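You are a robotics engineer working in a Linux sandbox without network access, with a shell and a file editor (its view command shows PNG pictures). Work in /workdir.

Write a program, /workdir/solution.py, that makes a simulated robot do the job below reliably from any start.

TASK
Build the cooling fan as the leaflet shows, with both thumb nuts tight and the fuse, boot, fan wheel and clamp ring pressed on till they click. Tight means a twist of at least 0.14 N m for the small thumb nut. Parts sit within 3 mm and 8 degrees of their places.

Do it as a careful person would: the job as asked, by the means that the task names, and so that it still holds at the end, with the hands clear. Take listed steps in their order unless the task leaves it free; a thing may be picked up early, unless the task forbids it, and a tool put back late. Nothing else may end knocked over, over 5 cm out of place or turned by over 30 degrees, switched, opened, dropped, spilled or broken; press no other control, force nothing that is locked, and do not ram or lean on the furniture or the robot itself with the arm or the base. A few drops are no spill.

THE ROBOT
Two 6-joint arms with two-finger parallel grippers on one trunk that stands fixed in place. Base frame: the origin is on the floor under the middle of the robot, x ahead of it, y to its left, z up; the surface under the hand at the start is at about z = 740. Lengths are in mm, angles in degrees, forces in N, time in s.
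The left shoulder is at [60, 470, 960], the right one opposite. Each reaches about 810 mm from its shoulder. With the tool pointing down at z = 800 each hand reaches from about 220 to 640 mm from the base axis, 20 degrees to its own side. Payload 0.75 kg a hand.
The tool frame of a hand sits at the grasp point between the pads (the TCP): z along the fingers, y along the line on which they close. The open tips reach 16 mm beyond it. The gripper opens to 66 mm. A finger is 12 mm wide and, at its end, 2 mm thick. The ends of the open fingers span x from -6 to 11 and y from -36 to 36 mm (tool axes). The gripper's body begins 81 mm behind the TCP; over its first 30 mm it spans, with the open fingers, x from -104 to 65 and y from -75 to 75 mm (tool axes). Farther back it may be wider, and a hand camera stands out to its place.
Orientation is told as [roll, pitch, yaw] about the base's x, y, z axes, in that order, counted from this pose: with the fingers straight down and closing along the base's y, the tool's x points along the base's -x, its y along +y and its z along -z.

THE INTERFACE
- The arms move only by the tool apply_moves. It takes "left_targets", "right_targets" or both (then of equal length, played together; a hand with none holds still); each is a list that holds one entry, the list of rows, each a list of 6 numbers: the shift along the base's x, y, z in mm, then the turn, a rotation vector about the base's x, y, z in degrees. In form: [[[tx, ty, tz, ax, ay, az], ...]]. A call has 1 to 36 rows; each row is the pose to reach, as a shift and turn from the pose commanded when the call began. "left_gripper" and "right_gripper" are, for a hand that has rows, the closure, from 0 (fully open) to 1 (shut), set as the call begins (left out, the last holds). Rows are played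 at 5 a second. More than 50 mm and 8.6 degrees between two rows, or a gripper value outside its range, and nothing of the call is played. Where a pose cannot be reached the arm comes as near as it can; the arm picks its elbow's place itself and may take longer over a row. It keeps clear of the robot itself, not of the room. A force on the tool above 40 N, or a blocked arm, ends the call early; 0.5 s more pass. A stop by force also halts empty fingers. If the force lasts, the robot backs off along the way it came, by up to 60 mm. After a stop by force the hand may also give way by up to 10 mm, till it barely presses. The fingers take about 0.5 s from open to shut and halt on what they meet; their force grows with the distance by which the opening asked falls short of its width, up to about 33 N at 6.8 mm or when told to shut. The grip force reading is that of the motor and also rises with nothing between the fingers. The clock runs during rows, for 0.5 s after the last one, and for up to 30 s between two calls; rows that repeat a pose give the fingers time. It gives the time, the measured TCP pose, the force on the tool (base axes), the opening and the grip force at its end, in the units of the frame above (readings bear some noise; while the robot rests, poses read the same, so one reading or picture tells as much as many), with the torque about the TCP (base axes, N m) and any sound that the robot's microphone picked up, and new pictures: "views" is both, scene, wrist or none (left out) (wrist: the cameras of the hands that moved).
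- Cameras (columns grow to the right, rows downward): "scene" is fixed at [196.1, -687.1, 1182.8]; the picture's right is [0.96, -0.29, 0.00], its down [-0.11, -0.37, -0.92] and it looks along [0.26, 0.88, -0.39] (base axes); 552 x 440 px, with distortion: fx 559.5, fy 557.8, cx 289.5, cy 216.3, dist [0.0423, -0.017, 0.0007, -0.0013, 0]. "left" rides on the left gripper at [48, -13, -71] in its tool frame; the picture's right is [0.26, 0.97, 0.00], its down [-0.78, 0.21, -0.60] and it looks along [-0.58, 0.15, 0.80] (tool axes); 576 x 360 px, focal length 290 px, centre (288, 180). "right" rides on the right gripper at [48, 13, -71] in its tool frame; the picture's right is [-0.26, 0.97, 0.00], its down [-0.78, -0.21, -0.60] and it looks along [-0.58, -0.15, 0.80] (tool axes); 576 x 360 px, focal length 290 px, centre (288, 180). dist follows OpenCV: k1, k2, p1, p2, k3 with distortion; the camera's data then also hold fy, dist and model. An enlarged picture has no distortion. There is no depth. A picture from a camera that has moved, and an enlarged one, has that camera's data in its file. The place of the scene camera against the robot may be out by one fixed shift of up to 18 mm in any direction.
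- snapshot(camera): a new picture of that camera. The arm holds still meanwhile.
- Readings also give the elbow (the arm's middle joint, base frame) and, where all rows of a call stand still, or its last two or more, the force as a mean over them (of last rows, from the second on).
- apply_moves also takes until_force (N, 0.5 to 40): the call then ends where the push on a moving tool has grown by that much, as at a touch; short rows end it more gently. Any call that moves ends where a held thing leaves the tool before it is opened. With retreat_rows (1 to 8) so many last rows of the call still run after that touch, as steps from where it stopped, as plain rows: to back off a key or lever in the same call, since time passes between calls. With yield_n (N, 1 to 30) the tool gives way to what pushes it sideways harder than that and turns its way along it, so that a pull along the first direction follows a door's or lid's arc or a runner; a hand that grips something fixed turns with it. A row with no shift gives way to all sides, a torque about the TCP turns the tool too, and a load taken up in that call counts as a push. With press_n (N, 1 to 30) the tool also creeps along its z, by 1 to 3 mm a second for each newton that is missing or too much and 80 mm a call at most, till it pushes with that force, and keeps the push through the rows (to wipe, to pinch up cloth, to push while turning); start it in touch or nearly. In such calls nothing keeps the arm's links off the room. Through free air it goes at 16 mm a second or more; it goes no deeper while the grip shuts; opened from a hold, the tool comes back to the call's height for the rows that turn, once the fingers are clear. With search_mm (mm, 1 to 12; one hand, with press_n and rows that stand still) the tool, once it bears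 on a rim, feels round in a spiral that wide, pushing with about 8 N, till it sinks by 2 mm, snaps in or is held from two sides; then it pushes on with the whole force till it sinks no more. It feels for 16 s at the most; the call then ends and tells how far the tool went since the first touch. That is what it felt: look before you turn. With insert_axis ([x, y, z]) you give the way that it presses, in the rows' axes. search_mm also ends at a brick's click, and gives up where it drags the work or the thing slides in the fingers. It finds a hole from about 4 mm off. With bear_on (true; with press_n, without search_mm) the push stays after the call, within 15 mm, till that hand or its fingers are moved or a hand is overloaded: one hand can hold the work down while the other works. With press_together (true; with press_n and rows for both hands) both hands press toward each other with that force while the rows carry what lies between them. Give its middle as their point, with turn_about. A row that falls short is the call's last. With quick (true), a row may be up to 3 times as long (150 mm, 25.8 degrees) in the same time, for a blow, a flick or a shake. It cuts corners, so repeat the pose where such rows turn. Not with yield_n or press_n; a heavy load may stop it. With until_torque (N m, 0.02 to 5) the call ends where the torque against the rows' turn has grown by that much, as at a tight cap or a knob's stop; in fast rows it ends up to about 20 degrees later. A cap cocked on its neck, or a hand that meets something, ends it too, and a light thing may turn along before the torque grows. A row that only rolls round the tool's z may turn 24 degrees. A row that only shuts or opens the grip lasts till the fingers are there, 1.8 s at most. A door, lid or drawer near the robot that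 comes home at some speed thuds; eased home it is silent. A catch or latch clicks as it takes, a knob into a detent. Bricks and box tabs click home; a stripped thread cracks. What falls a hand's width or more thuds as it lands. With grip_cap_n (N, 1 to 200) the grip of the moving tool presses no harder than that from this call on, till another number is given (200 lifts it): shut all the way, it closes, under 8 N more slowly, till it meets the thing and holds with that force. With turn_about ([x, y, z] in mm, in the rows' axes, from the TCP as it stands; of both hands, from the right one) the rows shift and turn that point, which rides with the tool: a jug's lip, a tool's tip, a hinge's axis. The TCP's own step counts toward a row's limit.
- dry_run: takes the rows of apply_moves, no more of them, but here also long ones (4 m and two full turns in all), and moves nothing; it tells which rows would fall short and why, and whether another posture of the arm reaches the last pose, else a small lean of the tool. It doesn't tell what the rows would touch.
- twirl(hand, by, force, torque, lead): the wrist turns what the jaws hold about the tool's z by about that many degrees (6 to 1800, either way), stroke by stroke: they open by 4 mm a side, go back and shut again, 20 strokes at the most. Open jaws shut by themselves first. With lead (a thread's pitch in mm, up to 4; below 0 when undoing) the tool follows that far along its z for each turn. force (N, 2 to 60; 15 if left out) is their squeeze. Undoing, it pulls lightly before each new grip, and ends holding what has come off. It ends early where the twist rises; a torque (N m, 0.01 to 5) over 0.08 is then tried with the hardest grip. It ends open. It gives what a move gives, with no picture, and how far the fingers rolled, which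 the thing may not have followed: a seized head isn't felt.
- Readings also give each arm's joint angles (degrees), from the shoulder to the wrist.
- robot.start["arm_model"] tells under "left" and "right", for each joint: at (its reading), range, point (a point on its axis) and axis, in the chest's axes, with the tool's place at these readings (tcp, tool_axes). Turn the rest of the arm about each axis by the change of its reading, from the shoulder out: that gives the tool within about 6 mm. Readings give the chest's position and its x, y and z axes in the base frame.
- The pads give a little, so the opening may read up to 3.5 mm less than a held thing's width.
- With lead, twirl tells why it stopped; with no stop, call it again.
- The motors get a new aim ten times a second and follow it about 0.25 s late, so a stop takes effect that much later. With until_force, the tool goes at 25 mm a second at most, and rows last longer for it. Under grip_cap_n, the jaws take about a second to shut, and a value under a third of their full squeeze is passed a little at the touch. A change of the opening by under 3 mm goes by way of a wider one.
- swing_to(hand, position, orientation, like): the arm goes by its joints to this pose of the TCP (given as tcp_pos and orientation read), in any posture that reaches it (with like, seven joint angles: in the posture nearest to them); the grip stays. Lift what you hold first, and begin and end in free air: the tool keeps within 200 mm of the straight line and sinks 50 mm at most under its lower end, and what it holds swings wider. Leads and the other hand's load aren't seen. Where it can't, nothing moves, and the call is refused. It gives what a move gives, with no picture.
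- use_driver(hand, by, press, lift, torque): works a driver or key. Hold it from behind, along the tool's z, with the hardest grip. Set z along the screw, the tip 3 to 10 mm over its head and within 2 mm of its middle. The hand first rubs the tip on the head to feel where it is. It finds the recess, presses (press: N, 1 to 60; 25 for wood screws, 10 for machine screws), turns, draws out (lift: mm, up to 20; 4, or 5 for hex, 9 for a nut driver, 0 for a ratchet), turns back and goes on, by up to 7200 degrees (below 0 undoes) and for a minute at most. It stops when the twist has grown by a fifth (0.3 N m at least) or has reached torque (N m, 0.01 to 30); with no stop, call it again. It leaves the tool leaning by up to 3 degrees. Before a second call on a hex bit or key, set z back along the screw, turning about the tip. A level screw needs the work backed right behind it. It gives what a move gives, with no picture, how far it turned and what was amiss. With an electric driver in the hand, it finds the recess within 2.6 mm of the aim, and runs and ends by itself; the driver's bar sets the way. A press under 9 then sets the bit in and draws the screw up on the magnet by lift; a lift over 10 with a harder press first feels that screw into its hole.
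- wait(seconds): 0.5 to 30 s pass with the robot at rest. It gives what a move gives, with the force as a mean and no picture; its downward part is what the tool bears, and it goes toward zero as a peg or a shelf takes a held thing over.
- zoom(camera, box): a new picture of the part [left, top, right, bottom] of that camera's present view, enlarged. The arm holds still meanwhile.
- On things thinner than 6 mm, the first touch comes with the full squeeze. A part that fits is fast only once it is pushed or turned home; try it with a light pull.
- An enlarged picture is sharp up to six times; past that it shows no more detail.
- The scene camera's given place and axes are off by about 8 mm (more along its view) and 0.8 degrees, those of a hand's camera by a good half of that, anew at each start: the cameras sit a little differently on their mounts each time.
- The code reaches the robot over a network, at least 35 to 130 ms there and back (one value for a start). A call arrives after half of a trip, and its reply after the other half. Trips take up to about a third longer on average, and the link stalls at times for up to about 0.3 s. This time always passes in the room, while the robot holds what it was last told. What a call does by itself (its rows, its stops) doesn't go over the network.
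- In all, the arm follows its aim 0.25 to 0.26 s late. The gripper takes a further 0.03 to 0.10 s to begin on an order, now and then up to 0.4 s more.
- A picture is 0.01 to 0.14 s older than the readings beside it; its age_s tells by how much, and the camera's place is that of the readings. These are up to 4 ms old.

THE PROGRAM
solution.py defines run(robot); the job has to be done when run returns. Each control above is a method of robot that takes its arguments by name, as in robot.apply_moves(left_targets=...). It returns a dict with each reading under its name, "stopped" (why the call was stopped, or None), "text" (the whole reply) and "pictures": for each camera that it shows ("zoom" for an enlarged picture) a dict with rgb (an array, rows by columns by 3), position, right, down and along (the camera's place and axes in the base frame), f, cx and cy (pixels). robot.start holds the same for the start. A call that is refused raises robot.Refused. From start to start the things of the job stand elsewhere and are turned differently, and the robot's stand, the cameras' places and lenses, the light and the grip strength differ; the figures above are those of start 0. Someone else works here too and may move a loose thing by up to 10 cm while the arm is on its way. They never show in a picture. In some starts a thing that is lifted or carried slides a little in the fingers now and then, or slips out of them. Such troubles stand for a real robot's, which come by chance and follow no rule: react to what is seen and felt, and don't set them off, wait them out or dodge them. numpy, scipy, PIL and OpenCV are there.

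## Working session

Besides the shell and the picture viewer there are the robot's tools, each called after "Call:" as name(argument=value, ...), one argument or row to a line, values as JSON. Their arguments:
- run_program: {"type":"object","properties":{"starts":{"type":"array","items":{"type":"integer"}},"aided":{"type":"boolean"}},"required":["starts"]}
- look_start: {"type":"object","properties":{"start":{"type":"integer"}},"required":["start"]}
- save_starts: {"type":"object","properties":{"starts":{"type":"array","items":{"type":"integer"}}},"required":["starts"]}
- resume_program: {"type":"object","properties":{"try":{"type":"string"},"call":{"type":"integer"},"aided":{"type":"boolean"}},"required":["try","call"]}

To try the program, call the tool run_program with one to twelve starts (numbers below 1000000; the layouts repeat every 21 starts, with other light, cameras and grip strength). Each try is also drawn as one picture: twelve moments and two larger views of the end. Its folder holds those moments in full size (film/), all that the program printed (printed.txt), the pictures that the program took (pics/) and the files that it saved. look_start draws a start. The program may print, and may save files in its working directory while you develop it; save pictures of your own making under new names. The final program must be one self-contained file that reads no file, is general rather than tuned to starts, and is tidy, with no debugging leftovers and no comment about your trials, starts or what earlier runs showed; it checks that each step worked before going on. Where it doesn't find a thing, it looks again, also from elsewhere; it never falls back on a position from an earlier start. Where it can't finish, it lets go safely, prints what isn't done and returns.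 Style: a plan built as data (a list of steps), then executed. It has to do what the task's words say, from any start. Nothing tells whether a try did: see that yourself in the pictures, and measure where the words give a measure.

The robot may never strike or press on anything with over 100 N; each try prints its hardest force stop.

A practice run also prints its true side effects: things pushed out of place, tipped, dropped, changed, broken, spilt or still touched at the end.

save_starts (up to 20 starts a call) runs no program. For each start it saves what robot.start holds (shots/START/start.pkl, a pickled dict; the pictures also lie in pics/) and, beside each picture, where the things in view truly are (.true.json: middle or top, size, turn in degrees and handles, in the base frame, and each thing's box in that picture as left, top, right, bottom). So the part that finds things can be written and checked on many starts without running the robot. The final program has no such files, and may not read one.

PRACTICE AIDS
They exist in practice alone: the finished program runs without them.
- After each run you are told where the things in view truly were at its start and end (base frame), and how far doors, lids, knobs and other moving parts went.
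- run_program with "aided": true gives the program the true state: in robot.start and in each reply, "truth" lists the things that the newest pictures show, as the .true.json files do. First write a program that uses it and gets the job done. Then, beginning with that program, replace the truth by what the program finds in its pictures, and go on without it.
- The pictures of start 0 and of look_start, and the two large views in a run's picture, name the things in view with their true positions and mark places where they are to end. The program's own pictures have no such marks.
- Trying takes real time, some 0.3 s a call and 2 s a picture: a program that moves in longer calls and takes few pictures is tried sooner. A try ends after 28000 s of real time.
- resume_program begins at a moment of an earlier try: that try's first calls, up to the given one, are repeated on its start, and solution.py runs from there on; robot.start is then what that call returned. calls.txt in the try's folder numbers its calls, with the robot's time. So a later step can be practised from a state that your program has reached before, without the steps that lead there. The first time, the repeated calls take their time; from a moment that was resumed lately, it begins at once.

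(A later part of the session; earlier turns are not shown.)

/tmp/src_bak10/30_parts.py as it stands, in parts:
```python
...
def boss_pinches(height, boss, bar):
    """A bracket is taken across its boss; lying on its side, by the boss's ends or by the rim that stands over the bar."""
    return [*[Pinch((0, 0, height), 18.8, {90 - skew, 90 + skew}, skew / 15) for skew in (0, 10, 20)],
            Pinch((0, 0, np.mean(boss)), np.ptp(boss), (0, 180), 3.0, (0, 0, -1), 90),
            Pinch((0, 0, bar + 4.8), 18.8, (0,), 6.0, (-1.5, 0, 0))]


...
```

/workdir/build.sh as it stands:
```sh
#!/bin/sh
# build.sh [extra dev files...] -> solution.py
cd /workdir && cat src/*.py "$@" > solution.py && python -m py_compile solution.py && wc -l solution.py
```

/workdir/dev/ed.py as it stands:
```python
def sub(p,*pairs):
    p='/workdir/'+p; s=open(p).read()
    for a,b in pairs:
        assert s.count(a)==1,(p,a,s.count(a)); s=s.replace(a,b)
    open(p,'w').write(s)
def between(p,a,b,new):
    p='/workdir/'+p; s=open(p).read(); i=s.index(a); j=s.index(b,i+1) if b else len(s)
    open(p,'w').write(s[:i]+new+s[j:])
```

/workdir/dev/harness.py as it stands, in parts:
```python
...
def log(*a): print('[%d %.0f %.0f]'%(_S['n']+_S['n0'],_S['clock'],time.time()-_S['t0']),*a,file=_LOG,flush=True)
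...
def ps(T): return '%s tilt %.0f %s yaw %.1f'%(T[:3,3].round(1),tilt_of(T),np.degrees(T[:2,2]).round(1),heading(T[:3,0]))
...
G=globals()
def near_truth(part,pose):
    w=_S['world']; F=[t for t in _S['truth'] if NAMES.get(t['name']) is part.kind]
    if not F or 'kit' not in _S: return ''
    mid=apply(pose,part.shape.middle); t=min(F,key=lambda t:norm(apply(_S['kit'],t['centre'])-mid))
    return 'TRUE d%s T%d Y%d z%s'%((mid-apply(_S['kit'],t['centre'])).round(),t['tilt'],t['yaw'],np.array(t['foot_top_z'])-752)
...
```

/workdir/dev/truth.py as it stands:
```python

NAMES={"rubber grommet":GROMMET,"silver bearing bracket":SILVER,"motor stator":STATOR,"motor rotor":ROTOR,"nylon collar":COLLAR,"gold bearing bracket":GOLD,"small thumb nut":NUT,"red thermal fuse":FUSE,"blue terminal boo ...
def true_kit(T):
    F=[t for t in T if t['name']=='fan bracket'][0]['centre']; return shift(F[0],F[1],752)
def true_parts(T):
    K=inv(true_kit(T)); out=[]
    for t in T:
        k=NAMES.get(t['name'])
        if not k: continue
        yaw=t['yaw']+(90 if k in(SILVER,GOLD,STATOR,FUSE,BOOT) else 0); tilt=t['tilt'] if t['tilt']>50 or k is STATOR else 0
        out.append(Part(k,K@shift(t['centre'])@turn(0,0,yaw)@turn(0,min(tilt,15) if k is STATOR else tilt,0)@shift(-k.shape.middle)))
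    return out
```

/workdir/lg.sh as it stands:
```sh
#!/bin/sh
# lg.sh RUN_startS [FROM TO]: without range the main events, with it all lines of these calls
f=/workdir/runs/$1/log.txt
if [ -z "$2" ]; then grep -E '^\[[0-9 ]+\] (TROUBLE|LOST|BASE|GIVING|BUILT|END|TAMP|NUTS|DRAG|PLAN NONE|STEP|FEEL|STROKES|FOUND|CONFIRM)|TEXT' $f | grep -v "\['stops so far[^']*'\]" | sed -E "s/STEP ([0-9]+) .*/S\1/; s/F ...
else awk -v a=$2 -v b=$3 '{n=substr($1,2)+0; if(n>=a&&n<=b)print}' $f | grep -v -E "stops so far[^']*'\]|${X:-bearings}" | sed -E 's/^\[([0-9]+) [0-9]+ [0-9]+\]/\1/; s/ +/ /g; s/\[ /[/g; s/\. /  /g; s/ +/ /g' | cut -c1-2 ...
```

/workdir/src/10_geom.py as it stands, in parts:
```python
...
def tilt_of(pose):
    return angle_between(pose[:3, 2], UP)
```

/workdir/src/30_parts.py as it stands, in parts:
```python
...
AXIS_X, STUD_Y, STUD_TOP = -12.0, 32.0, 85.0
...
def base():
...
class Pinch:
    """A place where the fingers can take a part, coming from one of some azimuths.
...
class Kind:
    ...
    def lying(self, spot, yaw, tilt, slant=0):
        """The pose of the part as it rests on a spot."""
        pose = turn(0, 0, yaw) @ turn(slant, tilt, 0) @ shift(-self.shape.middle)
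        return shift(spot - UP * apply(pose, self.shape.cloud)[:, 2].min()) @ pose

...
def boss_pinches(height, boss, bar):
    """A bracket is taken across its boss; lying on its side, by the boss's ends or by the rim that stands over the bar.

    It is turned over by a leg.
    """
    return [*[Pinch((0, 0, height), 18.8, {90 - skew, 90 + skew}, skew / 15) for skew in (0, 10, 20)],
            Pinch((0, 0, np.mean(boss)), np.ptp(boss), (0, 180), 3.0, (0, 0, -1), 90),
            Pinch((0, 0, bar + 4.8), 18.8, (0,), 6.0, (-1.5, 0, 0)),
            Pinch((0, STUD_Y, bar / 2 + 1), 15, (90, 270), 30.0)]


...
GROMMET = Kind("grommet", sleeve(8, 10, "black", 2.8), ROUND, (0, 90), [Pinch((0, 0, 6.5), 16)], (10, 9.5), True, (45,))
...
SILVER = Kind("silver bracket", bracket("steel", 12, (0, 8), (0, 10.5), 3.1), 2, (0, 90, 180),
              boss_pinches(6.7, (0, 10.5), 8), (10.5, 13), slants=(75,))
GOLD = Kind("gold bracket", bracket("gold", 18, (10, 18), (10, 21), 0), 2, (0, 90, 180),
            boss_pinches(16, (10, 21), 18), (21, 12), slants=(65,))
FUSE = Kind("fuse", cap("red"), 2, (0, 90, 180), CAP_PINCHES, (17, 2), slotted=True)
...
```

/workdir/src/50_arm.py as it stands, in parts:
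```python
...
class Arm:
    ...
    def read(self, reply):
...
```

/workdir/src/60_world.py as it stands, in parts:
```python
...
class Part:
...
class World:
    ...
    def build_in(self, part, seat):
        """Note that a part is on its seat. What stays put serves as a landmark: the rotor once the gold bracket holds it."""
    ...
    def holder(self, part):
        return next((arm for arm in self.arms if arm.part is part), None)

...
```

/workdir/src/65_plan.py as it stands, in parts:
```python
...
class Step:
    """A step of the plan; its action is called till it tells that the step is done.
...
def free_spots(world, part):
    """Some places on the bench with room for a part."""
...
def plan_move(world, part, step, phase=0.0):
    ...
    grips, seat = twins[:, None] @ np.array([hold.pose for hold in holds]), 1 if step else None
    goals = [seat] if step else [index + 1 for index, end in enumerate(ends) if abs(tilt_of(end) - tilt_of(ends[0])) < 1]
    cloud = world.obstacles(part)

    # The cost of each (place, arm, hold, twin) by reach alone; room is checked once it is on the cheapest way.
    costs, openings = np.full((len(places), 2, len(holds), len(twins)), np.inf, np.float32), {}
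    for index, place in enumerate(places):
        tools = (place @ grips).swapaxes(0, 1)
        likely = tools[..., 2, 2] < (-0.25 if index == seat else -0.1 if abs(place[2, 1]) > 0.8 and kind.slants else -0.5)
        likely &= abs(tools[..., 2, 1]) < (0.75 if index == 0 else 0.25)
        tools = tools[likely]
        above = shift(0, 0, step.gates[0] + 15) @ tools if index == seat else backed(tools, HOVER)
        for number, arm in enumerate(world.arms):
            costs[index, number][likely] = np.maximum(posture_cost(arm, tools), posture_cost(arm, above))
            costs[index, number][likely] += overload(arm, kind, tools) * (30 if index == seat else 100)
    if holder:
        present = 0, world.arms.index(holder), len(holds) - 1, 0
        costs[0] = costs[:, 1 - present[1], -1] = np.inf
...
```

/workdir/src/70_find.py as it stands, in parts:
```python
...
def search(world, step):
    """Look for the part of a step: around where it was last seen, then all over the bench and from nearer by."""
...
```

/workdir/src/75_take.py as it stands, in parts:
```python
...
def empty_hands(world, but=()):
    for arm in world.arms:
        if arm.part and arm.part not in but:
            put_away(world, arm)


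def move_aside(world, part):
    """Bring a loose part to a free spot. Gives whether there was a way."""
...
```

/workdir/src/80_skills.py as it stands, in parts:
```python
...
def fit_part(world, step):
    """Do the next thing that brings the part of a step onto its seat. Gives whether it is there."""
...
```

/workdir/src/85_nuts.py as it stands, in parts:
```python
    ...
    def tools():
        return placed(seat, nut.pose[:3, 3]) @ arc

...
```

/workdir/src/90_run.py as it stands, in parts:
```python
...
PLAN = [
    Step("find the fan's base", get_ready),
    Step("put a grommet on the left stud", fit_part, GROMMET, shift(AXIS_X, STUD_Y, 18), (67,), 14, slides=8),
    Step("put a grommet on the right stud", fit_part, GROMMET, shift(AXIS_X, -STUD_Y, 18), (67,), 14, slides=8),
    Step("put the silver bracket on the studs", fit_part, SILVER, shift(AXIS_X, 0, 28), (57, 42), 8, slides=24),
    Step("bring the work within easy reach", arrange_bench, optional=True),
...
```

```bash
cd /workdir && python - <<'E'
exec(open('/workdir/dev/ed.py').read())
sub('src/30_parts.py',
 ('''by the rim that stands over the bar.

    It is turned over by a leg.
    """''','''by the rim that stands over the bar."""'''),
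 ('''6.0, (-1.5, 0, 0)),
            Pinch((0, STUD_Y, bar / 2 + 1), 15, (90, 270), 30.0)]''','''6.0, (-1.5, 0, 0))]'''),
 ('slants=(75,)','slants=(65,)'))
sub('src/65_plan.py',
 ('''        likely = tools[..., 2, 2] < (-0.25 if index == seat else -0.1 if abs(place[2, 1]) > 0.8 and kind.slants else -0.5)
''','''        is_on_end = kind.slants and abs(place[2, 1]) > 0.8
        likely = tools[..., 2, 2] < (-0.25 if index == seat else -0.1 if is_on_end else -0.5)
'''))
E
cat dev/flip2.py; cat runs/051_start584/printed.txt | tail -20; wc -l runs/051_start584/calls.txt
```

```text
from lib import *
i=int(sys.argv[1]); step=PLAN[i]; kind=step.kind
for slant in map(int,sys.argv[2:]):
  kind.slants=(slant,)
  for spot,yaw in (((-53,346,-12.),118),((-190,-250,-12.),20)):
    w=fakeworld(17); w.parts=[p for p in w.parts if p.kind is not kind]
    for s in PLAN[:i]:
        if s.action is fit_part and s.kind is not kind:
            p=next(p for p in w.parts if p.kind is s.kind and not p.fitted); w.build_in(p,s.seat)
    part=Part(kind,kind.lying(np.array(spot),yaw,180)); w.parts.append(part); t=time.time(); out=[]
    for _ in range(3):
        m=plan_move(w,part,step)
        if not m: out.append('NONE'); break
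        p,q=m.start@m.hold.pose,m.end@m.hold.pose
        out.append('%s y%d L%d %s->T%d L%d %s'%(m.arm.name,m.hold.pinch.point[1],180-tilt_of(p),m.arm.joints_for(p).astype(int),round(tilt_of(m.end)),180-tilt_of(q),m.arm.joints_for(q).astype(int))); part.pose=m.end
        if tilt_of(m.end)<135: break
    print(kind.name[:4],slant,*out,'%.0fs'%(time.time()-t),flush=True)
Giving up, as there is no way to take the silver bracket. Not done: put the silver bracket on the studs; bring the work within easy reach; put the stator on the studs; set the rotor into the stator; put the collar on the shaft; put the gold bracket on; start a thumb nut on the left stud; tighten the left thumb nut; start a thumb nut on the right stud; tighten the right thumb nut; press the fuse on the left tab; press the boot on the right tab; press the fan wheel on the shaft; press the clamp ring on the wheel
440 runs/051_start584/calls.txt
```

```bash
cd /workdir && cat src/90_run.py
```

```text
# ---------------------------------------------------------------------------
# The plan, as the leaflet shows it
# ---------------------------------------------------------------------------

PLAN = [
    Step("find the fan's base", get_ready),
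    Step("put a grommet on the left stud", fit_part, GROMMET, shift(AXIS_X, STUD_Y, 18), (67,), 14, slides=8),
    Step("put a grommet on the right stud", fit_part, GROMMET, shift(AXIS_X, -STUD_Y, 18), (67,), 14, slides=8),
    Step("put the silver bracket on the studs", fit_part, SILVER, shift(AXIS_X, 0, 28), (57, 42), 8, slides=24),
    Step("bring the work within easy reach", arrange_bench, optional=True),
    Step("put the stator on the studs", fit_part, STATOR, shift(AXIS_X, 0, 40), (45, 30), 6.5, slides=20),
    Step("set the rotor into the stator", fit_part, ROTOR, shift(AXIS_X, 0, 29.5), (17,), 6.5, slides=4),
    Step("put the collar on the shaft", fit_part, COLLAR, shift(AXIS_X, 0, 56.4), (55,), 8, play=2.4, slides=30),
    Step("put the gold bracket on", fit_part, GOLD, shift(AXIS_X, 0, 56), (46, 29, 14), 8, play=2.8, slides=4),
    Step("start a thumb nut on the left stud", fit_part, NUT, shift(AXIS_X, STUD_Y, 79), (6,), 6.5),
    Step("tighten the left thumb nut", tighten, NUT, shift(AXIS_X, STUD_Y, 74)),
    Step("start a thumb nut on the right stud", fit_part, NUT, shift(AXIS_X, -STUD_Y, 79), (6,), 6.5),
    Step("tighten the right thumb nut", tighten, NUT, shift(AXIS_X, -STUD_Y, 74)),
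    Step("press the fuse on the left tab", fit_part, FUSE, shift(26, 11, 64), (7,), 10, slides=4, clicks=True),
    Step("press the boot on the right tab", fit_part, BOOT, shift(26, -11, 64), (7,), 10, slides=4, clicks=True),
    Step("press the fan wheel on the shaft", fit_part, WHEEL, shift(AXIS_X, 0, 90), (22,), 10, clicks=True),
    Step("press the clamp ring on the wheel", fit_part, RING, shift(AXIS_X, 0, 122), (9,), 10, clicks=True),
]


def recover(world):
    """Come clear of the bench, and see whether the hands still hold what they did."""
    world.pause(1.0)
    for arm in world.arms:
        for attempt in range(8):
            if arm.part and arm.width < SHUT:
                world.lose(arm.part)
                arm.part = None
            if room_at(arm, arm.joints, arm.width, world.obstacles()) > 14:
                break
            with contextlib.suppress(Trouble):
                if not arm.part and attempt == 0 and arm.width > SHUT:
                    arm.grip(arm.width + 6, grip_cap_n=200)
                arm.glide(shift(0, 0, 14) @ arm.pose if arm.part else backed(arm.pose, 14), 6)
        if not arm.order_is_known:
            with contextlib.suppress(Trouble):
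                arm.swing_to(raised(arm, arm.joints, arm.pose[2, 3] + 20))


def carry_out(world, step):
    """Work on a step till it is done; gives the last trouble if there has been too much of it."""
    patience, trouble = 12.0, Trouble("it takes too long")
    for arm in world.arms:
        arm.clicked = False
    while patience > 0:
        patience -= 0.15
        try:
            if step.action(world, step):
                return None
        except Trouble as error:
            patience, trouble = patience - error.weight, error
            recover(world)
        except (ArithmeticError, LookupError, ValueError, cv2.error) as error:
            patience, trouble = patience - 2, Trouble(f"what it sees makes no sense ({error})")
            recover(world)
    return trouble


def withdraw(world):
    """Put down what is held and take the hands clear."""
    for arm in world.arms:
        for _ in range(3):
            try:
                if arm.part:
                    put_away(world, arm)
                travel(world, arm, home(arm))
                stand_back(world, arm, 0, 36, 400)
                break
            except Trouble:
                recover(world)


def run(robot):
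    world = World(robot)
    for done, step in enumerate(PLAN):
        trouble = carry_out(world, step)
        if trouble and not step.optional:
            print(f"Giving up, as {trouble}. Not done:", "; ".join(step.task for step in PLAN[done:]))
            break
    else:
        print("The fan is built.")
    withdraw(world)
```

```bash
cd /workdir && cp solution.py /tmp/solution_final_8fd7.py && cp solution.py dev/solution_final_8fd7.py.txt && sed -i 's/^STOP_AT *= *99/STOP_AT=4/' dev/harness.py && grep -n STOP_AT dev/harness.py && ./build.sh dev/truth.py dev/harness.py && cd dev && (timeout 200 python flip2.py 3 65 & timeout 200 python flip2.py 8 65; wait); cd ..
```

```text
134:MAX_TROUBLES=14; STOP_AT=99
192:        for i,step in list(enumerate(dev_steps()))[first:STOP_AT]:
3068 solution.py
gold 65 left y0 L45 [  6  59  64 -15  98 -18]->T65 L70 [ -1  52  87 -55  91 144] 1s
gold 65 right y0 L45 [ 66  56  72 -29  87 -33]->T65 L70 [  26   52   86   84   67 -135] 1s
silv 65 left y0 L45 [  6  59  64 -15  98 -18]->T65 L70 [ -3  52  86 -57  90 144] 2s
silv 65 right y0 L45 [ 66  56  72 -29  87 -33]->T65 L70 [  26   59   71   81   68 -126] 3s
```

```bash
cd /workdir && sed -i 's/STOP_AT=99/STOP_AT=4/' dev/harness.py && ./build.sh dev/truth.py dev/harness.py && rm -f /tmp/abort; grep -n 'STOP_AT=' solution.py
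```

```text
3068 solution.py
3003:MAX_TROUBLES=14; STOP_AT=4
```

Call:
run_program(
  starts=[584],
  aided=true,
)

```text
start 584: the program ran to its end; ended at 295 s after 311 calls; force stops 0; side effects: none; picture: runs/052_start584/film.png
truly, at the start (base frame, mm): rubber grommet middle [443.0, 318.0, 757.0], turned 86.0 degrees; rubber grommet middle [545.0, 209.0, 757.0], turned -6.0 degrees; silver bearing bracket middle [547.0, 400.0, 756.0], turned -72.0 degrees; motor stator middle [587.0, 281.0, 772.0], turned -155.0 degrees; motor rotor middle [340.0, 302.0, 781.0], turned 117.0 degrees; nylon collar middle [258.0, 128.0, 744.0], turned -51.0 degrees; gold bearing bracket middle [375.0, -21.0, 762.0], turned 102.0 degrees; small thumb nut middle [366.0, 72.0, 761.0], turned -52.0 degrees; small thumb nut middle [319.0, 167.0, 749.0], turned 28.0 degrees; red thermal fuse middle [411.0, 114.0, 760.0], turned 174.0 degrees; blue terminal boot middle [320.0, -43.0, 748.0], turned 163.0 degrees; fan wheel middle [591.0, -144.0, 772.0], turned 36.0 degrees; clamp ring middle [380.0, -179.0, 750.0], turned 22.0 degrees; fan bracket middle [512.0, 110.0, 794.0], turned -90.0 degrees; fan job board middle [505.0, 110.0, 752.0], turned -90.0 degrees
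truly, at the end (base frame, mm): rubber grommet middle [500.0, 78.0, 775.0], turned 78.0 degrees; rubber grommet middle [500.0, 142.0, 775.0], turned 13.0 degrees; silver bearing bracket middle [501.0, 110.0, 786.0], turned 90.0 degrees; motor stator middle [587.0, 281.0, 772.0], turned -155.0 degrees; motor rotor middle [340.0, 302.0, 781.0], turned 117.0 degrees; nylon collar middle [258.0, 128.0, 744.0], turned -51.0 degrees; gold bearing bracket middle [375.0, -21.0, 762.0], turned 102.0 degrees; small thumb nut middle [366.0, 72.0, 761.0], turned -52.0 degrees; small thumb nut middle [319.0, 167.0, 749.0], turned 28.0 degrees; red thermal fuse middle [411.0, 114.0, 760.0], turned 174.0 degrees; blue terminal boot middle [320.0, -43.0, 748.0], turned 163.0 degrees; fan wheel middle [591.0, -144.0, 772.0], turned 36.0 degrees; clamp ring middle [380.0, -179.0, 750.0], turned 21.0 degrees; fan bracket middle [512.0, 110.0, 794.0], turned -90.0 degrees; fan job board middle [505.0, 110.0, 752.0], turned -90.0 degrees
truly, parts that move: second window handle turns from 0 (shut) to 90 (open) degrees: 0 at the start, 0 to 0 on the way, 0 at the end
built
```

View /workdir/runs/052_start584/film.png

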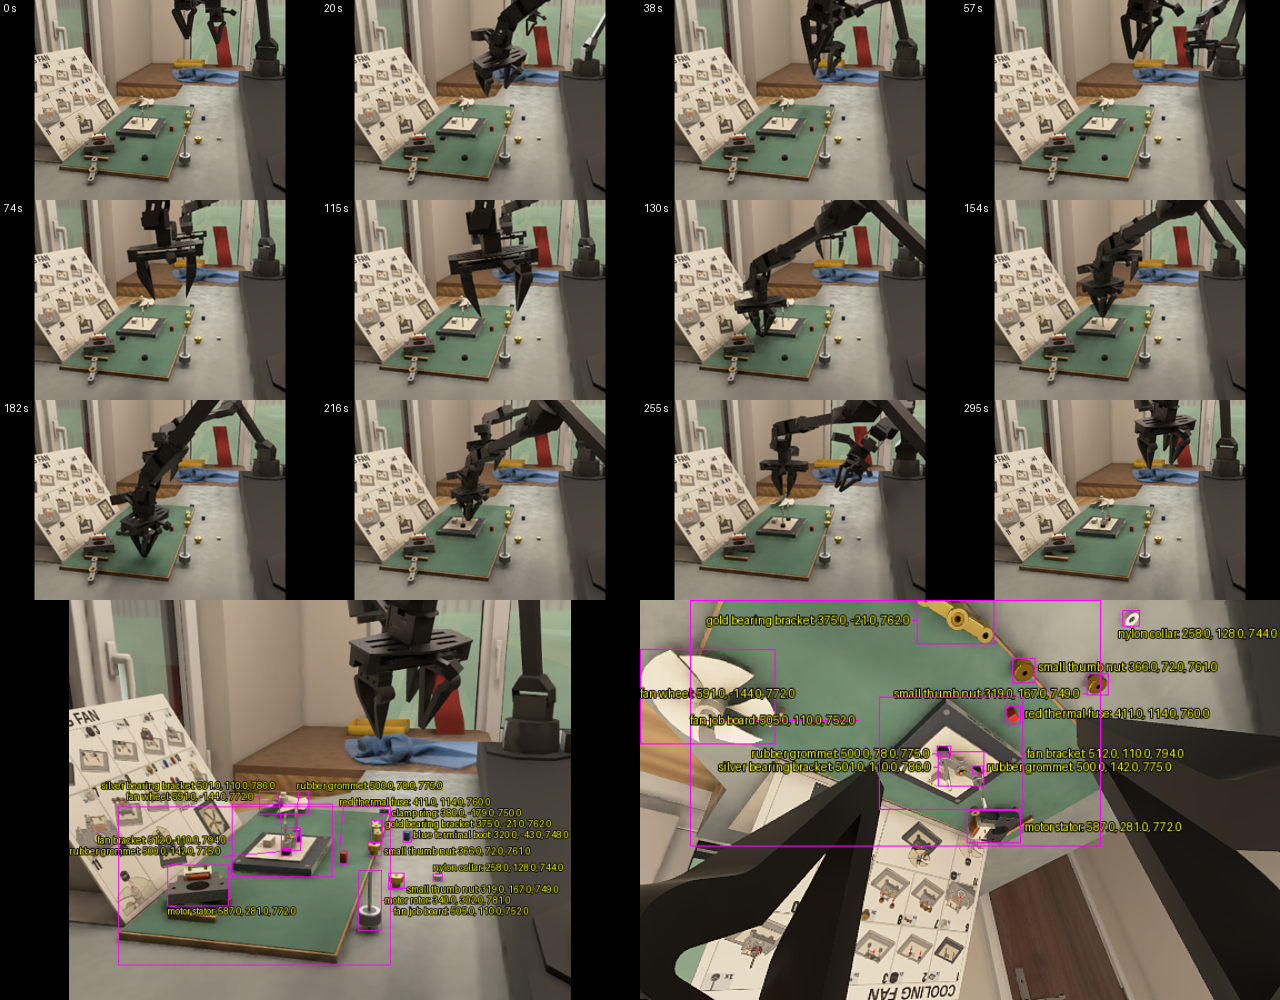

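```bash
cd /workdir && X='bearings|edge|wiggle|CHECKP' N=60 ./lg.sh 052_start584 150 320 | cut -c1-220
```

```text
150 travel left [-39 39 67 7 66 -7.] True
151 travel right [37 43 62 36 61 -73.] True
156 refit o004 grommet sc 0.82 sh 0.85 gr -0.6 [-13.7 31.4 108.2] tilt 1 [-0.8 -0.4] yaw -30.7 moved [-0.3 0 0.4 -0 -0.5 -0 ] TRUE d[-1 -1 1.] T3 Y13 z[106 118.]
162 refit o005 grommet sc 0.80 sh 0.85 gr 0.6 [-13.2 31.3 91.4] tilt 1 [-0.4 -0.8] yaw -31.1 moved [0.2 -0.1 -0.4 0.1 -0 0 ] TRUE d[-0 -1 0.] T3 Y13 z[91 102.]
171 refit o006 grommet sc 0.81 sh 0.85 gr 0.6 [-12.9 32.4 78.6] tilt 2 [0.3 -1.5] yaw -30.3 moved [-0.2 0.1 0.3 0 0.2 0 ] TRUE d[-1 -1 1.] T2 Y14 z[78 88.]
180 grip 21.4 -> 21.4 0.0 moved [0.5 -0.9 -0.2 -0.3 -0.2 -0 ]
181 glide [-13.2 31.2 80 ] miss [0.1 0.3 1.2 -0.1 0.1 0 ] F [2 -1 -4.]
186 refit o007 grommet sc 0.85 sh 0.92 gr 0.6 [-12.7 32 18.3] tilt 2 [-1.6 0.3] yaw -30.2 moved [-0.1 0.1 0.3 -0.3 -1.6 0 ] TRUE d[-1 0 0.] T0 Y13 z[18 28.]
186 check_seat -> 0.5266311227128888
186 STEP 2 put a grommet on the right stud
187 PLAN grommet [-70 210 7.] T2 left (0, 0, 6.5) az -19 lean 11 -> [-13 -32 18.] T0 az -30 lean 10 [-44 54 57 7 60 -12.] 0.0 0.3s
188 travel left [-24 19 116 6 33 1.] True
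191 refit o008 grommet sc 0.88 sh 1.00 gr -0.1 [-69.5 209.2 0.3] tilt 2 [-2.3 0.5] yaw 123.3 moved [0 -0.8 -1.8 -0.3 -0.6 -0 ] TRUE d[-1 1 0.] T0 Y86 z[0 10.]
192 glide [-70 209.3 37.9] miss [-0.9 0.5 -0.6 0.1 -0 -0.2] F [-4 2 1.]
194 refit o009 grommet sc 0.90 sh 1.00 gr -0.1 [-69.4 209.1 0.3] tilt 2 [-2 0.3] yaw 123.5 moved [0.2 -0.1 0.2 -0.3 -1.9 -0 ] TRUE d[-1 1 0.] T0 Y86 z[0 10.]
195 glide [-68.7 208.8 23.6] miss [0.5 -0.9 0.4 -0.2 0.2 0.4] F [-3 1 2.]
200 grip 0.0 -> 14.9 6.8 moved [1.1 1.4 -0.1 0.4 0 0.3]
201 grip 0.0 -> 14.4 33.4 moved [-0.1 -0.2 -0.1 -0 0.2 0.1]
202 glide [-67.5 209.9 29.7] miss [-0.7 -0.3 -0.6 0.1 0.5 -0.2] F [0 -0 -5.]
203 glide [-68.2 209.7 53.2] miss [-0.4 -0.5 1.6 -0.2 -0 -0.2] F [-0 -0 -5.]
206 refit o010 grommet sc 0.87 sh 0.82 gr -0.1 [-70 209.5 35.3] tilt 3 [3.2 -0.7] yaw -22.2 moved [0.5 -0.1 0.1 0.8 2.8 -0 ] TRUE d[-1 0 -1.] T1 Y86 z[36 46.]
207 PLAN grommet [-69 209 41.] T3 left (0, 0, 6.5) az -8 lean 8 -> [-13 -32 18.] T0 az -27 lean 11 [-44 53 59 8 57 -12.] 0.0 0.3s
208 travel right [8 -25 118 0 70 0.] True
209 travel left [-44 46 53 8 69 -12.] True
210 travel right [35 36 65 25 69 -64.] True
215 refit o011 grommet sc 0.82 sh 0.82 gr -0.4 [-11.7 -31.6 108.4] tilt 1 [-0.4 -0.4] yaw -29.4 moved [0 0 0.1 0.1 -0.2 -0 ] TRUE d[-1 0 0.] T3 Y78 z[108 118.]
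220 refit o012 grommet sc 0.83 sh 0.83 gr -0.3 [-14.6 -30.1 90.7] tilt 0 [-0.3 -0.3] yaw -29.1 moved [0.1 -0 -0 -0 -0.1 -0 ] TRUE d[-2 -0 1.] T2 Y78 z[90 101.]
230 refit o013 grommet sc 0.80 sh 0.84 gr 0.7 [-13.6 -31.7 76.3] tilt 1 [0.1 -0.8] yaw -28.7 moved [-0.2 0 0.1 0.4 0.2 0 ] TRUE d[-2 -1 0.] T2 Y78 z[76 86.]
239 grip 21.4 -> 21.4 0.0 moved [-0.3 -0.7 -1.8 -0 -0 -0.6]
240 glide [-16.8 -30.7 77.8] miss [0.5 0.4 0.9 0.1 0.1 -0.1] F [3 -2 -3.]
245 refit o014 grommet sc 0.87 sh 0.92 gr -0.3 [-13.2 -32.1 18.7] tilt 2 [-1.6 0.6] yaw -27.8 moved [0.1 -0 0.7 -0.6 -1.6 0 ] TRUE d[-1 -0 1.] T0 Y78 z[18 28.]
245 check_seat -> 0.9442014838146555
245 STEP 3 put the silver bracket on the studs
246 PLAN silver bracket [37 291 4.] T15 left (0, 0, 6.7) az -85 lean 9 -> [-13 -0 28.] T0 az -90 lean 5 [-40 53 55 0 68 55.] 0.0 0.4s
247 travel left [-5 37 84 -7 57 -103.] True
250 refit o015 silver bracket sc 0.80 sh 0.96 gr 0.3 [34.4 289.2 -2.9] tilt 15 [0.2 14.5] yaw 16.7 moved [-2.9 -0.5 -1.1 -0.2 2.5 -0.5] TRUE d[-1 1 -1.] T15 Y-72 z[-13 20.]
251 glide [34 297.9 33.7] miss [-0.3 0.1 -0.8 -0.1 -0 0.2] F [-8 0 2.]
253 refit o016 silver bracket sc 0.73 sh 0.96 gr 0.4 [34.8 289.8 -2.9] tilt 15 [0.8 14.6] yaw 16.5 moved [0.4 0.6 0.1 -0.1 0.5 -0.2] TRUE d[-0 1 -1.] T15 Y-72 z[-13 20.]
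254 glide [34.5 297.4 19.4] miss [2 0.7 -0 -0.1 -0.4 -0.1] F [-7 0 0.]
257 grip 0.0 -> 18.0 8.6 moved [-1.1 0.3 -0.6 -0 0.4 0 ]
258 grip 0.0 -> 17.3 32.6 moved [0.1 0 0 -0 -0 -0 ]
259 glide [33.5 298.1 24.9] miss [-1.1 0.2 -0.3 0.1 0.5 -0 ] F [0 -0 -4.]
260 glide [32.4 298.2 49.8] miss [-1 -0.4 1.4 -0.1 -0 -0.4] F [0 -1 -4.]
263 refit o017 silver bracket sc 0.73 sh 0.91 gr -0.4 [32.1 289.4 34.3] tilt 15 [1.9 14.5] yaw 17.5 moved [0 -0.1 0.6 0.2 0.9 1.4] TRUE d[-1 1 0.] T16 Y-71 z[24 57.]
264 PLAN silver bracket [33 291 41.] T15 left (0, 0, 6.7) az -109 lean 10 -> [-13 -0 28.] T0 az -90 lean 5 [-40 54 55 1 69 56.] 0.0 0.2s
266 travel left [-40 49 48 1 80 56.] True
267 travel right [74 44 60 -37 57 69.] True
272 refit o018 silver bracket sc 0.75 sh 0.91 gr 0.8 [-13.1 -1.3 109.7] tilt 1 [-0.3 -0.9] yaw -179.7 moved [-0.2 -0.5 -0.8 0.9 0.4 0 ] TRUE d[-2 -0 1.] T1 Y90 z[109 122.]
278 refit o019 silver bracket sc 0.75 sh 0.91 gr 0.7 [-12.7 -1.3 93.5] tilt 2 [0.3 -1.5] yaw -179.2 moved [-0.1 0 0.1 -0.1 0.2 0.1] TRUE d[-3 -0 1.] T2 Y91 z[92 106.]
289 refit o020 silver bracket sc 0.74 sh 0.91 gr 0.7 [-13.9 -0.3 77.5] tilt 2 [1.1 -1.3] yaw -179.8 moved [0.1 -0.1 0.1 -0.1 -0.5 -0.1] TRUE d[-3 -0 1.] T2 Y90 z[76 90.]
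301 grip 24.3 -> 24.2 0.1 moved [1.2 0.9 -2.6 -0.1 -0.4 0.1]
302 glide [-12.2 -0.9 87.2] miss [1.1 -0.4 2.5 -0.3 -0.3 0 ] F [-0 -0 -4.]
307 refit o021 silver bracket sc 0.73 sh 0.95 gr 0.8 [-12.4 -0.4 28.1] tilt 2 [-1.6 -0.1] yaw 180.0 moved [0.9 -0.3 0.1 0.1 -1.6 -0.1] TRUE d[-2 -0 0.] T0 Y90 z[28 40.]
307 check_seat -> 0.3898228960282957
307 BUILT
308 travel left [-8 -25 118 0 70 0.] True
309 travel left [-36 -17 120 -5 60 16.] True
310 travel right [8 -25 118 0 70 0.] True
311 travel right [49 14 83 8 66 -15.] True
311 END sim 250 pic 62 cpu 64
```

```bash
cd /workdir && sed -n 130,215p dev/harness.py | cut -c1-260; tail -5 runs/051_start584/calls.txt | cut -c1-200; grep -n "def get_ready" -A32 src/*.py | cut -c1-170; grep -n "def build_in" -A12 src/60_world.py
```

```text
    import sys; flush_fit(); e=sys.exc_info()[1]; log('TROUBLE',repr(e),[x.name for x in traceback.extract_tb(e.__traceback__) if x.name not in('_','<lambda>','_w')] if e else '')
    _S['troubles']=_S.get('troubles',0)+1
    if _S['troubles']>MAX_TROUBLES: raise Abort()
    f(world)
MAX_TROUBLES=14; STOP_AT=4
def state_of(w):
    return dict(base=w.robot_base,fan=w.base,parts=[(p.kind.name,{k:v for k,v in p.__dict__.items() if k not in('kind','used_holds')}) for p in w.parts],last_seen={k.name:v for k,v in w.last_seen.items()},kit=_S.get('kit'),
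      arms=[({k:v for k,v in a.__dict__.items() if k not in('robot','other','part','lens','reply','pinch')},w.parts.index(a.part) if a.part in w.parts else None,a.part.kind.pinches.index(a.pinch) if a.part else None) for a in w.arms])
def set_state(w,st):
    K={k.name:k for k in KIT}
    w.assembly=list(BASE.pieces); w.place_base(st['fan']); w.robot_base=st['base']; w.parts=[Part(K[n],**{k:v for k,v in d.items() if k in Part.__dataclass_fields__}) for n,d in st['parts']]; w.last_seen={K[k]:v for k,v in st['last_seen'].items()}
    for p in w.parts: p.is_landmark=False
    for p in sorted(w.parts,key=lambda p:list(KIT).index(p.kind)):
        if p.fitted and p.kind is not NUT: w.build_in(p,min((s.seat for s in PLAN if s.kind is p.kind),key=lambda s:norm(apply(w.base@s,p.shape.middle)-p.middle)))
    for a,(d,i,j) in zip(w.arms,st['arms']):
        a.__dict__.update(d); a.part=None if i is None else w.parts[i]; a.pinch=a.part and a.part.kind.pinches[j]
def ckey(r): return '/workdir/ckpt/%s_%s_%s.pkl'%(r['clock'],'_'.join(map(str,r['left_tcp_pos'])),'_'.join(map(str,r['right_tcp_pos'])))
def checkpoint(w,tag):
    w.pause(); os.makedirs('/workdir/ckpt',exist_ok=True); pickle.dump((state_of(w),tag,_S['n']+_S['n0']),open(ckey(w.arms[0].reply),'wb')); log(' CHECKPOINT',tag)
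def restore(w):
    v=lambda f:np.array(os.path.basename(f)[:-4].split('_'),float)
    f=min(glob.glob('/workdir/ckpt/*.pkl'),key=lambda f:(max(norm(v(f)-v(ckey(w.robot.start))),.6),-os.path.getmtime(f)))
    st,tag,_S['n0']=pickle.load(open(f,'rb')); set_state(w,st); log('RESTORED',tag,'off by %.1f'%norm(v(f)-v(ckey(w.robot.start))))
    if st['kit'] is not None: _S['kit']=st['kit']
    return tag
PROBE=False
def probe(world,step):
    seat=world.base@step.seat; nut=min((p for p in world.parts if p.kind is NUT),key=lambda p:norm(p.middle-seat[:3,3]))
    def yaw():
        c=apply(inv(world.robot_base),nut.middle); T=[t for t in world.robot.snapshot(camera=arm.name).get('truth') or [] if NAMES.get(t['name']) is NUT and norm(np.array(t['centre'][:2])-c[:2])<30]
        return round(T[0]['yaw']) if T else None
    arm,arc=plan_strokes(world,nut,seat); tools=placed(seat,nut.pose[:3,3])@arc; k=min(len(arc)-1,12); out=[]
    arm.glide(tools[0],10); arm.settle(tools[0]@PADS,PADS,1.8,2); J=arm.joints_for(tools[:k+1]); arm.follow(joint_path(J,110),NUT_OPENING,quick=True)
    y0=yaw(); arm.follow([arm.joints,arm.joints,*joint_path(J[::-1],110)],0,True,quick=True); out.append('y%s'%yaw())
    for f in np.arange(.5,k+.01,.5):
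        arm.follow([[np.interp(f,np.arange(k+1),c) for c in J.T]],touching=True); out.append('%d'%round(100*arm.torque[2]))
        if f%2==0: out.append('y%s'%yaw())
    log('PROBE',arm.name,'grip %.0f'%arm.squeeze,'tight',y0,*out)
    arm.follow([arm.joints,*joint_path(J[::-1],110)],NUT_OPENING,quick=True); arm.glide(backed(arm.pose,HOVER))
def logged(step,i):
    def action(world,s):
        if i: checkpoint(world,i)
        r=step.action(world,s)
        if step.action is tighten:
            if PROBE: probe(world,step); step.action(world,s)
            nut_yaws(world)
        return r
    return replace(step,action=action)
def dev_world(robot):
    robot=Proxy(robot)
    if robot.start['clock']>0: robot.start['pictures']=pickle.load(open('/workdir/shots/0/start.pkl','rb'))['pictures']
    w=_S['world']=World(robot)
    if robot.start['clock']>0: return w,restore(w)
    if any(t['name']=='fan bracket' for t in robot.start.get('truth') or []): _S['kit']=inv(true_kit(robot.start['truth']))
    return w,0
def dev_steps(): return PLAN
@wrapf(G,'plan_drag')
def _(f,world):
    r=f(world); log('DRAG over %.0f'%overreach(world,world.base),r[0] and r[0].name,r[1].round(),'base',world.base[:2,3].round(1),'%.1f'%heading(world.base[:3,0])); return r
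def run(robot):
    w,first=dev_world(robot)
    try:
        for i,step in list(enumerate(dev_steps()))[first:STOP_AT]:
            log('STEP',i,step.task); t=carry_out(w,logged(step,i))
            if t: log('GIVING UP',t); print('giving up',step.task,t); break
        else: log('BUILT'); print('built')
        withdraw(w)
    except Abort: print('aborted at',step.task)
    except Exception: log(traceback.format_exc()); raise
    finally: log('END sim %.0f pic %.0f cpu %.0f'%(_S.get('sim',0),_S.get('pic',0),time.process_time()))
436 446.4 s wait
437 448.4 s apply_moves
438 450.2 s apply_moves
439 453.0 s apply_moves
440 455.5 s apply_moves
src/70_find.py:88:def get_ready(world, _):
src/70_find.py-89-    for arm in world.arms:
src/70_find.py-90-        arm.swing_to(home(arm))
src/70_find.py-91-    find_kit(world)
src/70_find.py-92-    for arm in world.arms:
src/70_find.py-93-        calibrate(world, arm)
src/70_find.py-94-    return True
src/70_find.py-95-
src/70_find.py-96-
src/70_find.py-97-def bench_cells(world, step, height=7.0):
src/70_find.py-98-    """Points over the ground, all over the stretch of bench where parts may lie, and which are in the open."""
src/70_find.py-99-    x, y = np.meshgrid(np.arange(-370, 160, step), np.arange(-470, 471, step), indexing="ij")
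src/70_find.py-100-    cells = np.dstack([x, y, x * 0.0])
src/70_find.py-101-    cells[..., 2] = world.floor(cells.reshape(-1, 3)).reshape(x.shape) + height
src/70_find.py-102-    return cells, (apply(inv(world.robot_base), cells)[..., 0] > 215) & (LEAFLET.distance(cells) > 6)
src/70_find.py-103-
src/70_find.py-104-
src/70_find.py-105-def outlooks(world, wanted, count, distance):
src/70_find.py-106-    """Arms and tool poses from which some points are seen best, each from as many sides as can be."""
src/70_find.py-107-    spacing, cloud = max(np.ptp(wanted, axis=0)) / 9 + 20, world.obstacles()[::10]
src/70_find.py-108-    foci = np.unique((wanted / spacing).round() * spacing * (1, 1, 0), axis=0)
src/70_find.py-109-    posts = [(arm, facing(arm, focus, swerve, slope, distance)) for arm in world.arms for focus in foci
src/70_find.py-110-             for swerve, slope in ((0, 72), (0, 56), (0, 40), (-40, 50), (40, 50))]
src/70_find.py-111-    posts = [(arm, tool) for arm, tool in posts if joint_margin(joints := arm.joints_for(tool)) > 10
src/70_find.py-112-             and trunk_gap(arm, joints) > 30 and room_at(arm, joints, FULL_WIDTH, cloud) > 19]
src/70_find.py-113-    if not posts:
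src/70_find.py-114-        return outlooks(world, wanted, count, distance + 40) if distance < 500 else []
src/70_find.py-115-    views = [arm.view_from(tool, FULL_WIDTH) for arm, tool in posts]
src/70_find.py-116-    sharpness = np.array([view.shows(wanted, [(world.fan, np.eye(4))]) * view.holds(view.project(wanted), 12)
src/70_find.py-117-                          * np.minimum(1.1 * distance / np.linalg.norm(wanted - view.eye, axis=1), 1) ** 2 for view in views])
src/70_find.py-118-    need, chosen = np.ones(len(wanted)), []
src/70_find.py-119-    for _ in range(count):
src/70_find.py-120-        chosen.append(int(np.argmax(sharpness @ need)))
67:    def build_in(self, part, seat):
68-        """Note that a part is on its seat. What stays put serves as a landmark: the rotor once the gold bracket holds it."""
69-        part.fitted, part.pose = True, self.base @ seat
70-        for each in self.parts:
71-            if each is part and part.kind not in (ROTOR, COLLAR, NUT) or each.kind is ROTOR and part.kind is GOLD:
72-                each.is_landmark = True
73-                solid = [piece for piece in each.shape.pieces if piece.tube or piece.planes is not None]
74-                self.assembly += [replace(piece, skin=piece.skin[:0]).slid(inv(self.base) @ each.pose) for piece in solid]
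75-        self.place_base(self.base)
76-
77-    def pause(self, seconds=0.5):
78-        self.arms[0].call("wait", seconds=seconds)
79-        for arm in self.arms:
```

```bash
cd /workdir && grep -n "def fit_part" -A48 src/80_skills.py | cut -c1-170; sed -n '225,300p' runs/051_start584/calls.txt | cut -c1-60 | awk 'NR%4==0'
```

```text
211:def fit_part(world, step):
212-    """Do the next thing that brings the part of a step onto its seat. Gives whether it is there."""
213-    parts = [part for part in world.parts if part.kind is step.kind and not part.fitted]
214-    empty_hands(world, parts)
215-    if not parts:
216-        search(world, step)
217-        return False
218-    place = step.seat[:3, 3]
219-    part = min(parts, key=lambda part: (not world.holder(part), len(part.failed_grips) // 2, norm(part.middle - place)))
220-    threaded, holder = is_threaded(world, part, step), world.holder(part)
221-    if threaded and part.tamps < MOST_TAMPS:
222-        if bed_down(world, part, step):
223-            world.build_in(part, step.seat)
224-        return part.fitted
225-    move = plan_move(world, part, step)
226-    if not move:
227-        if holder:
228-            put_away(world, holder)
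229-        else:
230-            make_room(world, part)
231-    elif threaded and move.is_last:
232-        part.tamps = 0
233-        grasp(world, part, move)
234-        Seating(world, step, move).descend()
235-    elif not holder:
236-        pick(world, part, move)
237-        if part.kind.slotted and not part.slot_seen:
238-            show_foot(world, move.arm)
239-    elif move.is_last:
240-        seating = Seating(world, step, move)
241-        seating.arrive()
242-        seating.descend()
243-    else:
244-        put_down(world, holder, move.end)
245-    return False
228 202.8 s apply_moves
232 205.9 s apply_moves
236 210.4 s wait
240 215.2 s apply_moves
244 218.6 s wait
248 223.1 s snapshot
252 223.5 s zoom
256 223.8 s zoom
260 228.1 s wait
264 228.4 s zoom
268 228.7 s zoom
272 231.4 s wait
276 232.7 s zoom
280 233.0 s zoom
284 265.0 s apply_moves
288 268.3 s apply_moves
292 274.2 s wait
296 279.0 s snapshot
300 279.3 s zoom
```

```bash
cd /workdir && cat > dev/h_flip.py <<'E'

def upset(world,step):
    part=next((p for p in world.parts if p.kind is step.kind and not p.fitted),None)
    empty_hands(world)
    if part is None: search(world,step); return False
    log('UPSET',ps(part.pose),near_truth(part,part.pose))
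    if tilt_of(part.pose)>150: return True
    old=G['stops']; G['stops']=lambda w,p:[p.kind.lying(s,y,0,115) for s in free_spots(w,p) for y in range(0,360,15)]
    try:
        if not move_aside(world,part): log('NO UPSET'); return True
    finally: G['stops']=old
    return False
def righten(world,step):
    part=next((p for p in world.parts if p.kind is step.kind and not p.fitted),None)
    if part is not None:
        log('RIGHTEN',ps(part.pose),near_truth(part,part.pose))
        if tilt_of(part.pose)<30 and not world.holder(part): return True
    return fit_part(world,step)
def have_grommets(world,step):
    world.parts=[p for p in world.parts if p.kind is not GROMMET]
    for s in PLAN[1:3]:
        p=Part(GROMMET,world.base@s.seat); world.parts.append(p); world.build_in(p,s.seat)
    return True
def restore(w): _S['resumed']=True; return 0
def dev_steps():
    if _S.get('resumed'): return [PLAN[0],Step('have',have_grommets),PLAN[3]]
    return [PLAN[0],replace(PLAN[3],action=upset),replace(PLAN[3],action=righten),replace(PLAN[8],action=upset),replace(PLAN[8],action=righten)]
STOP_AT=99
E
./build.sh dev/truth.py dev/harness.py dev/h_flip.py
```

```text
3096 solution.py
```

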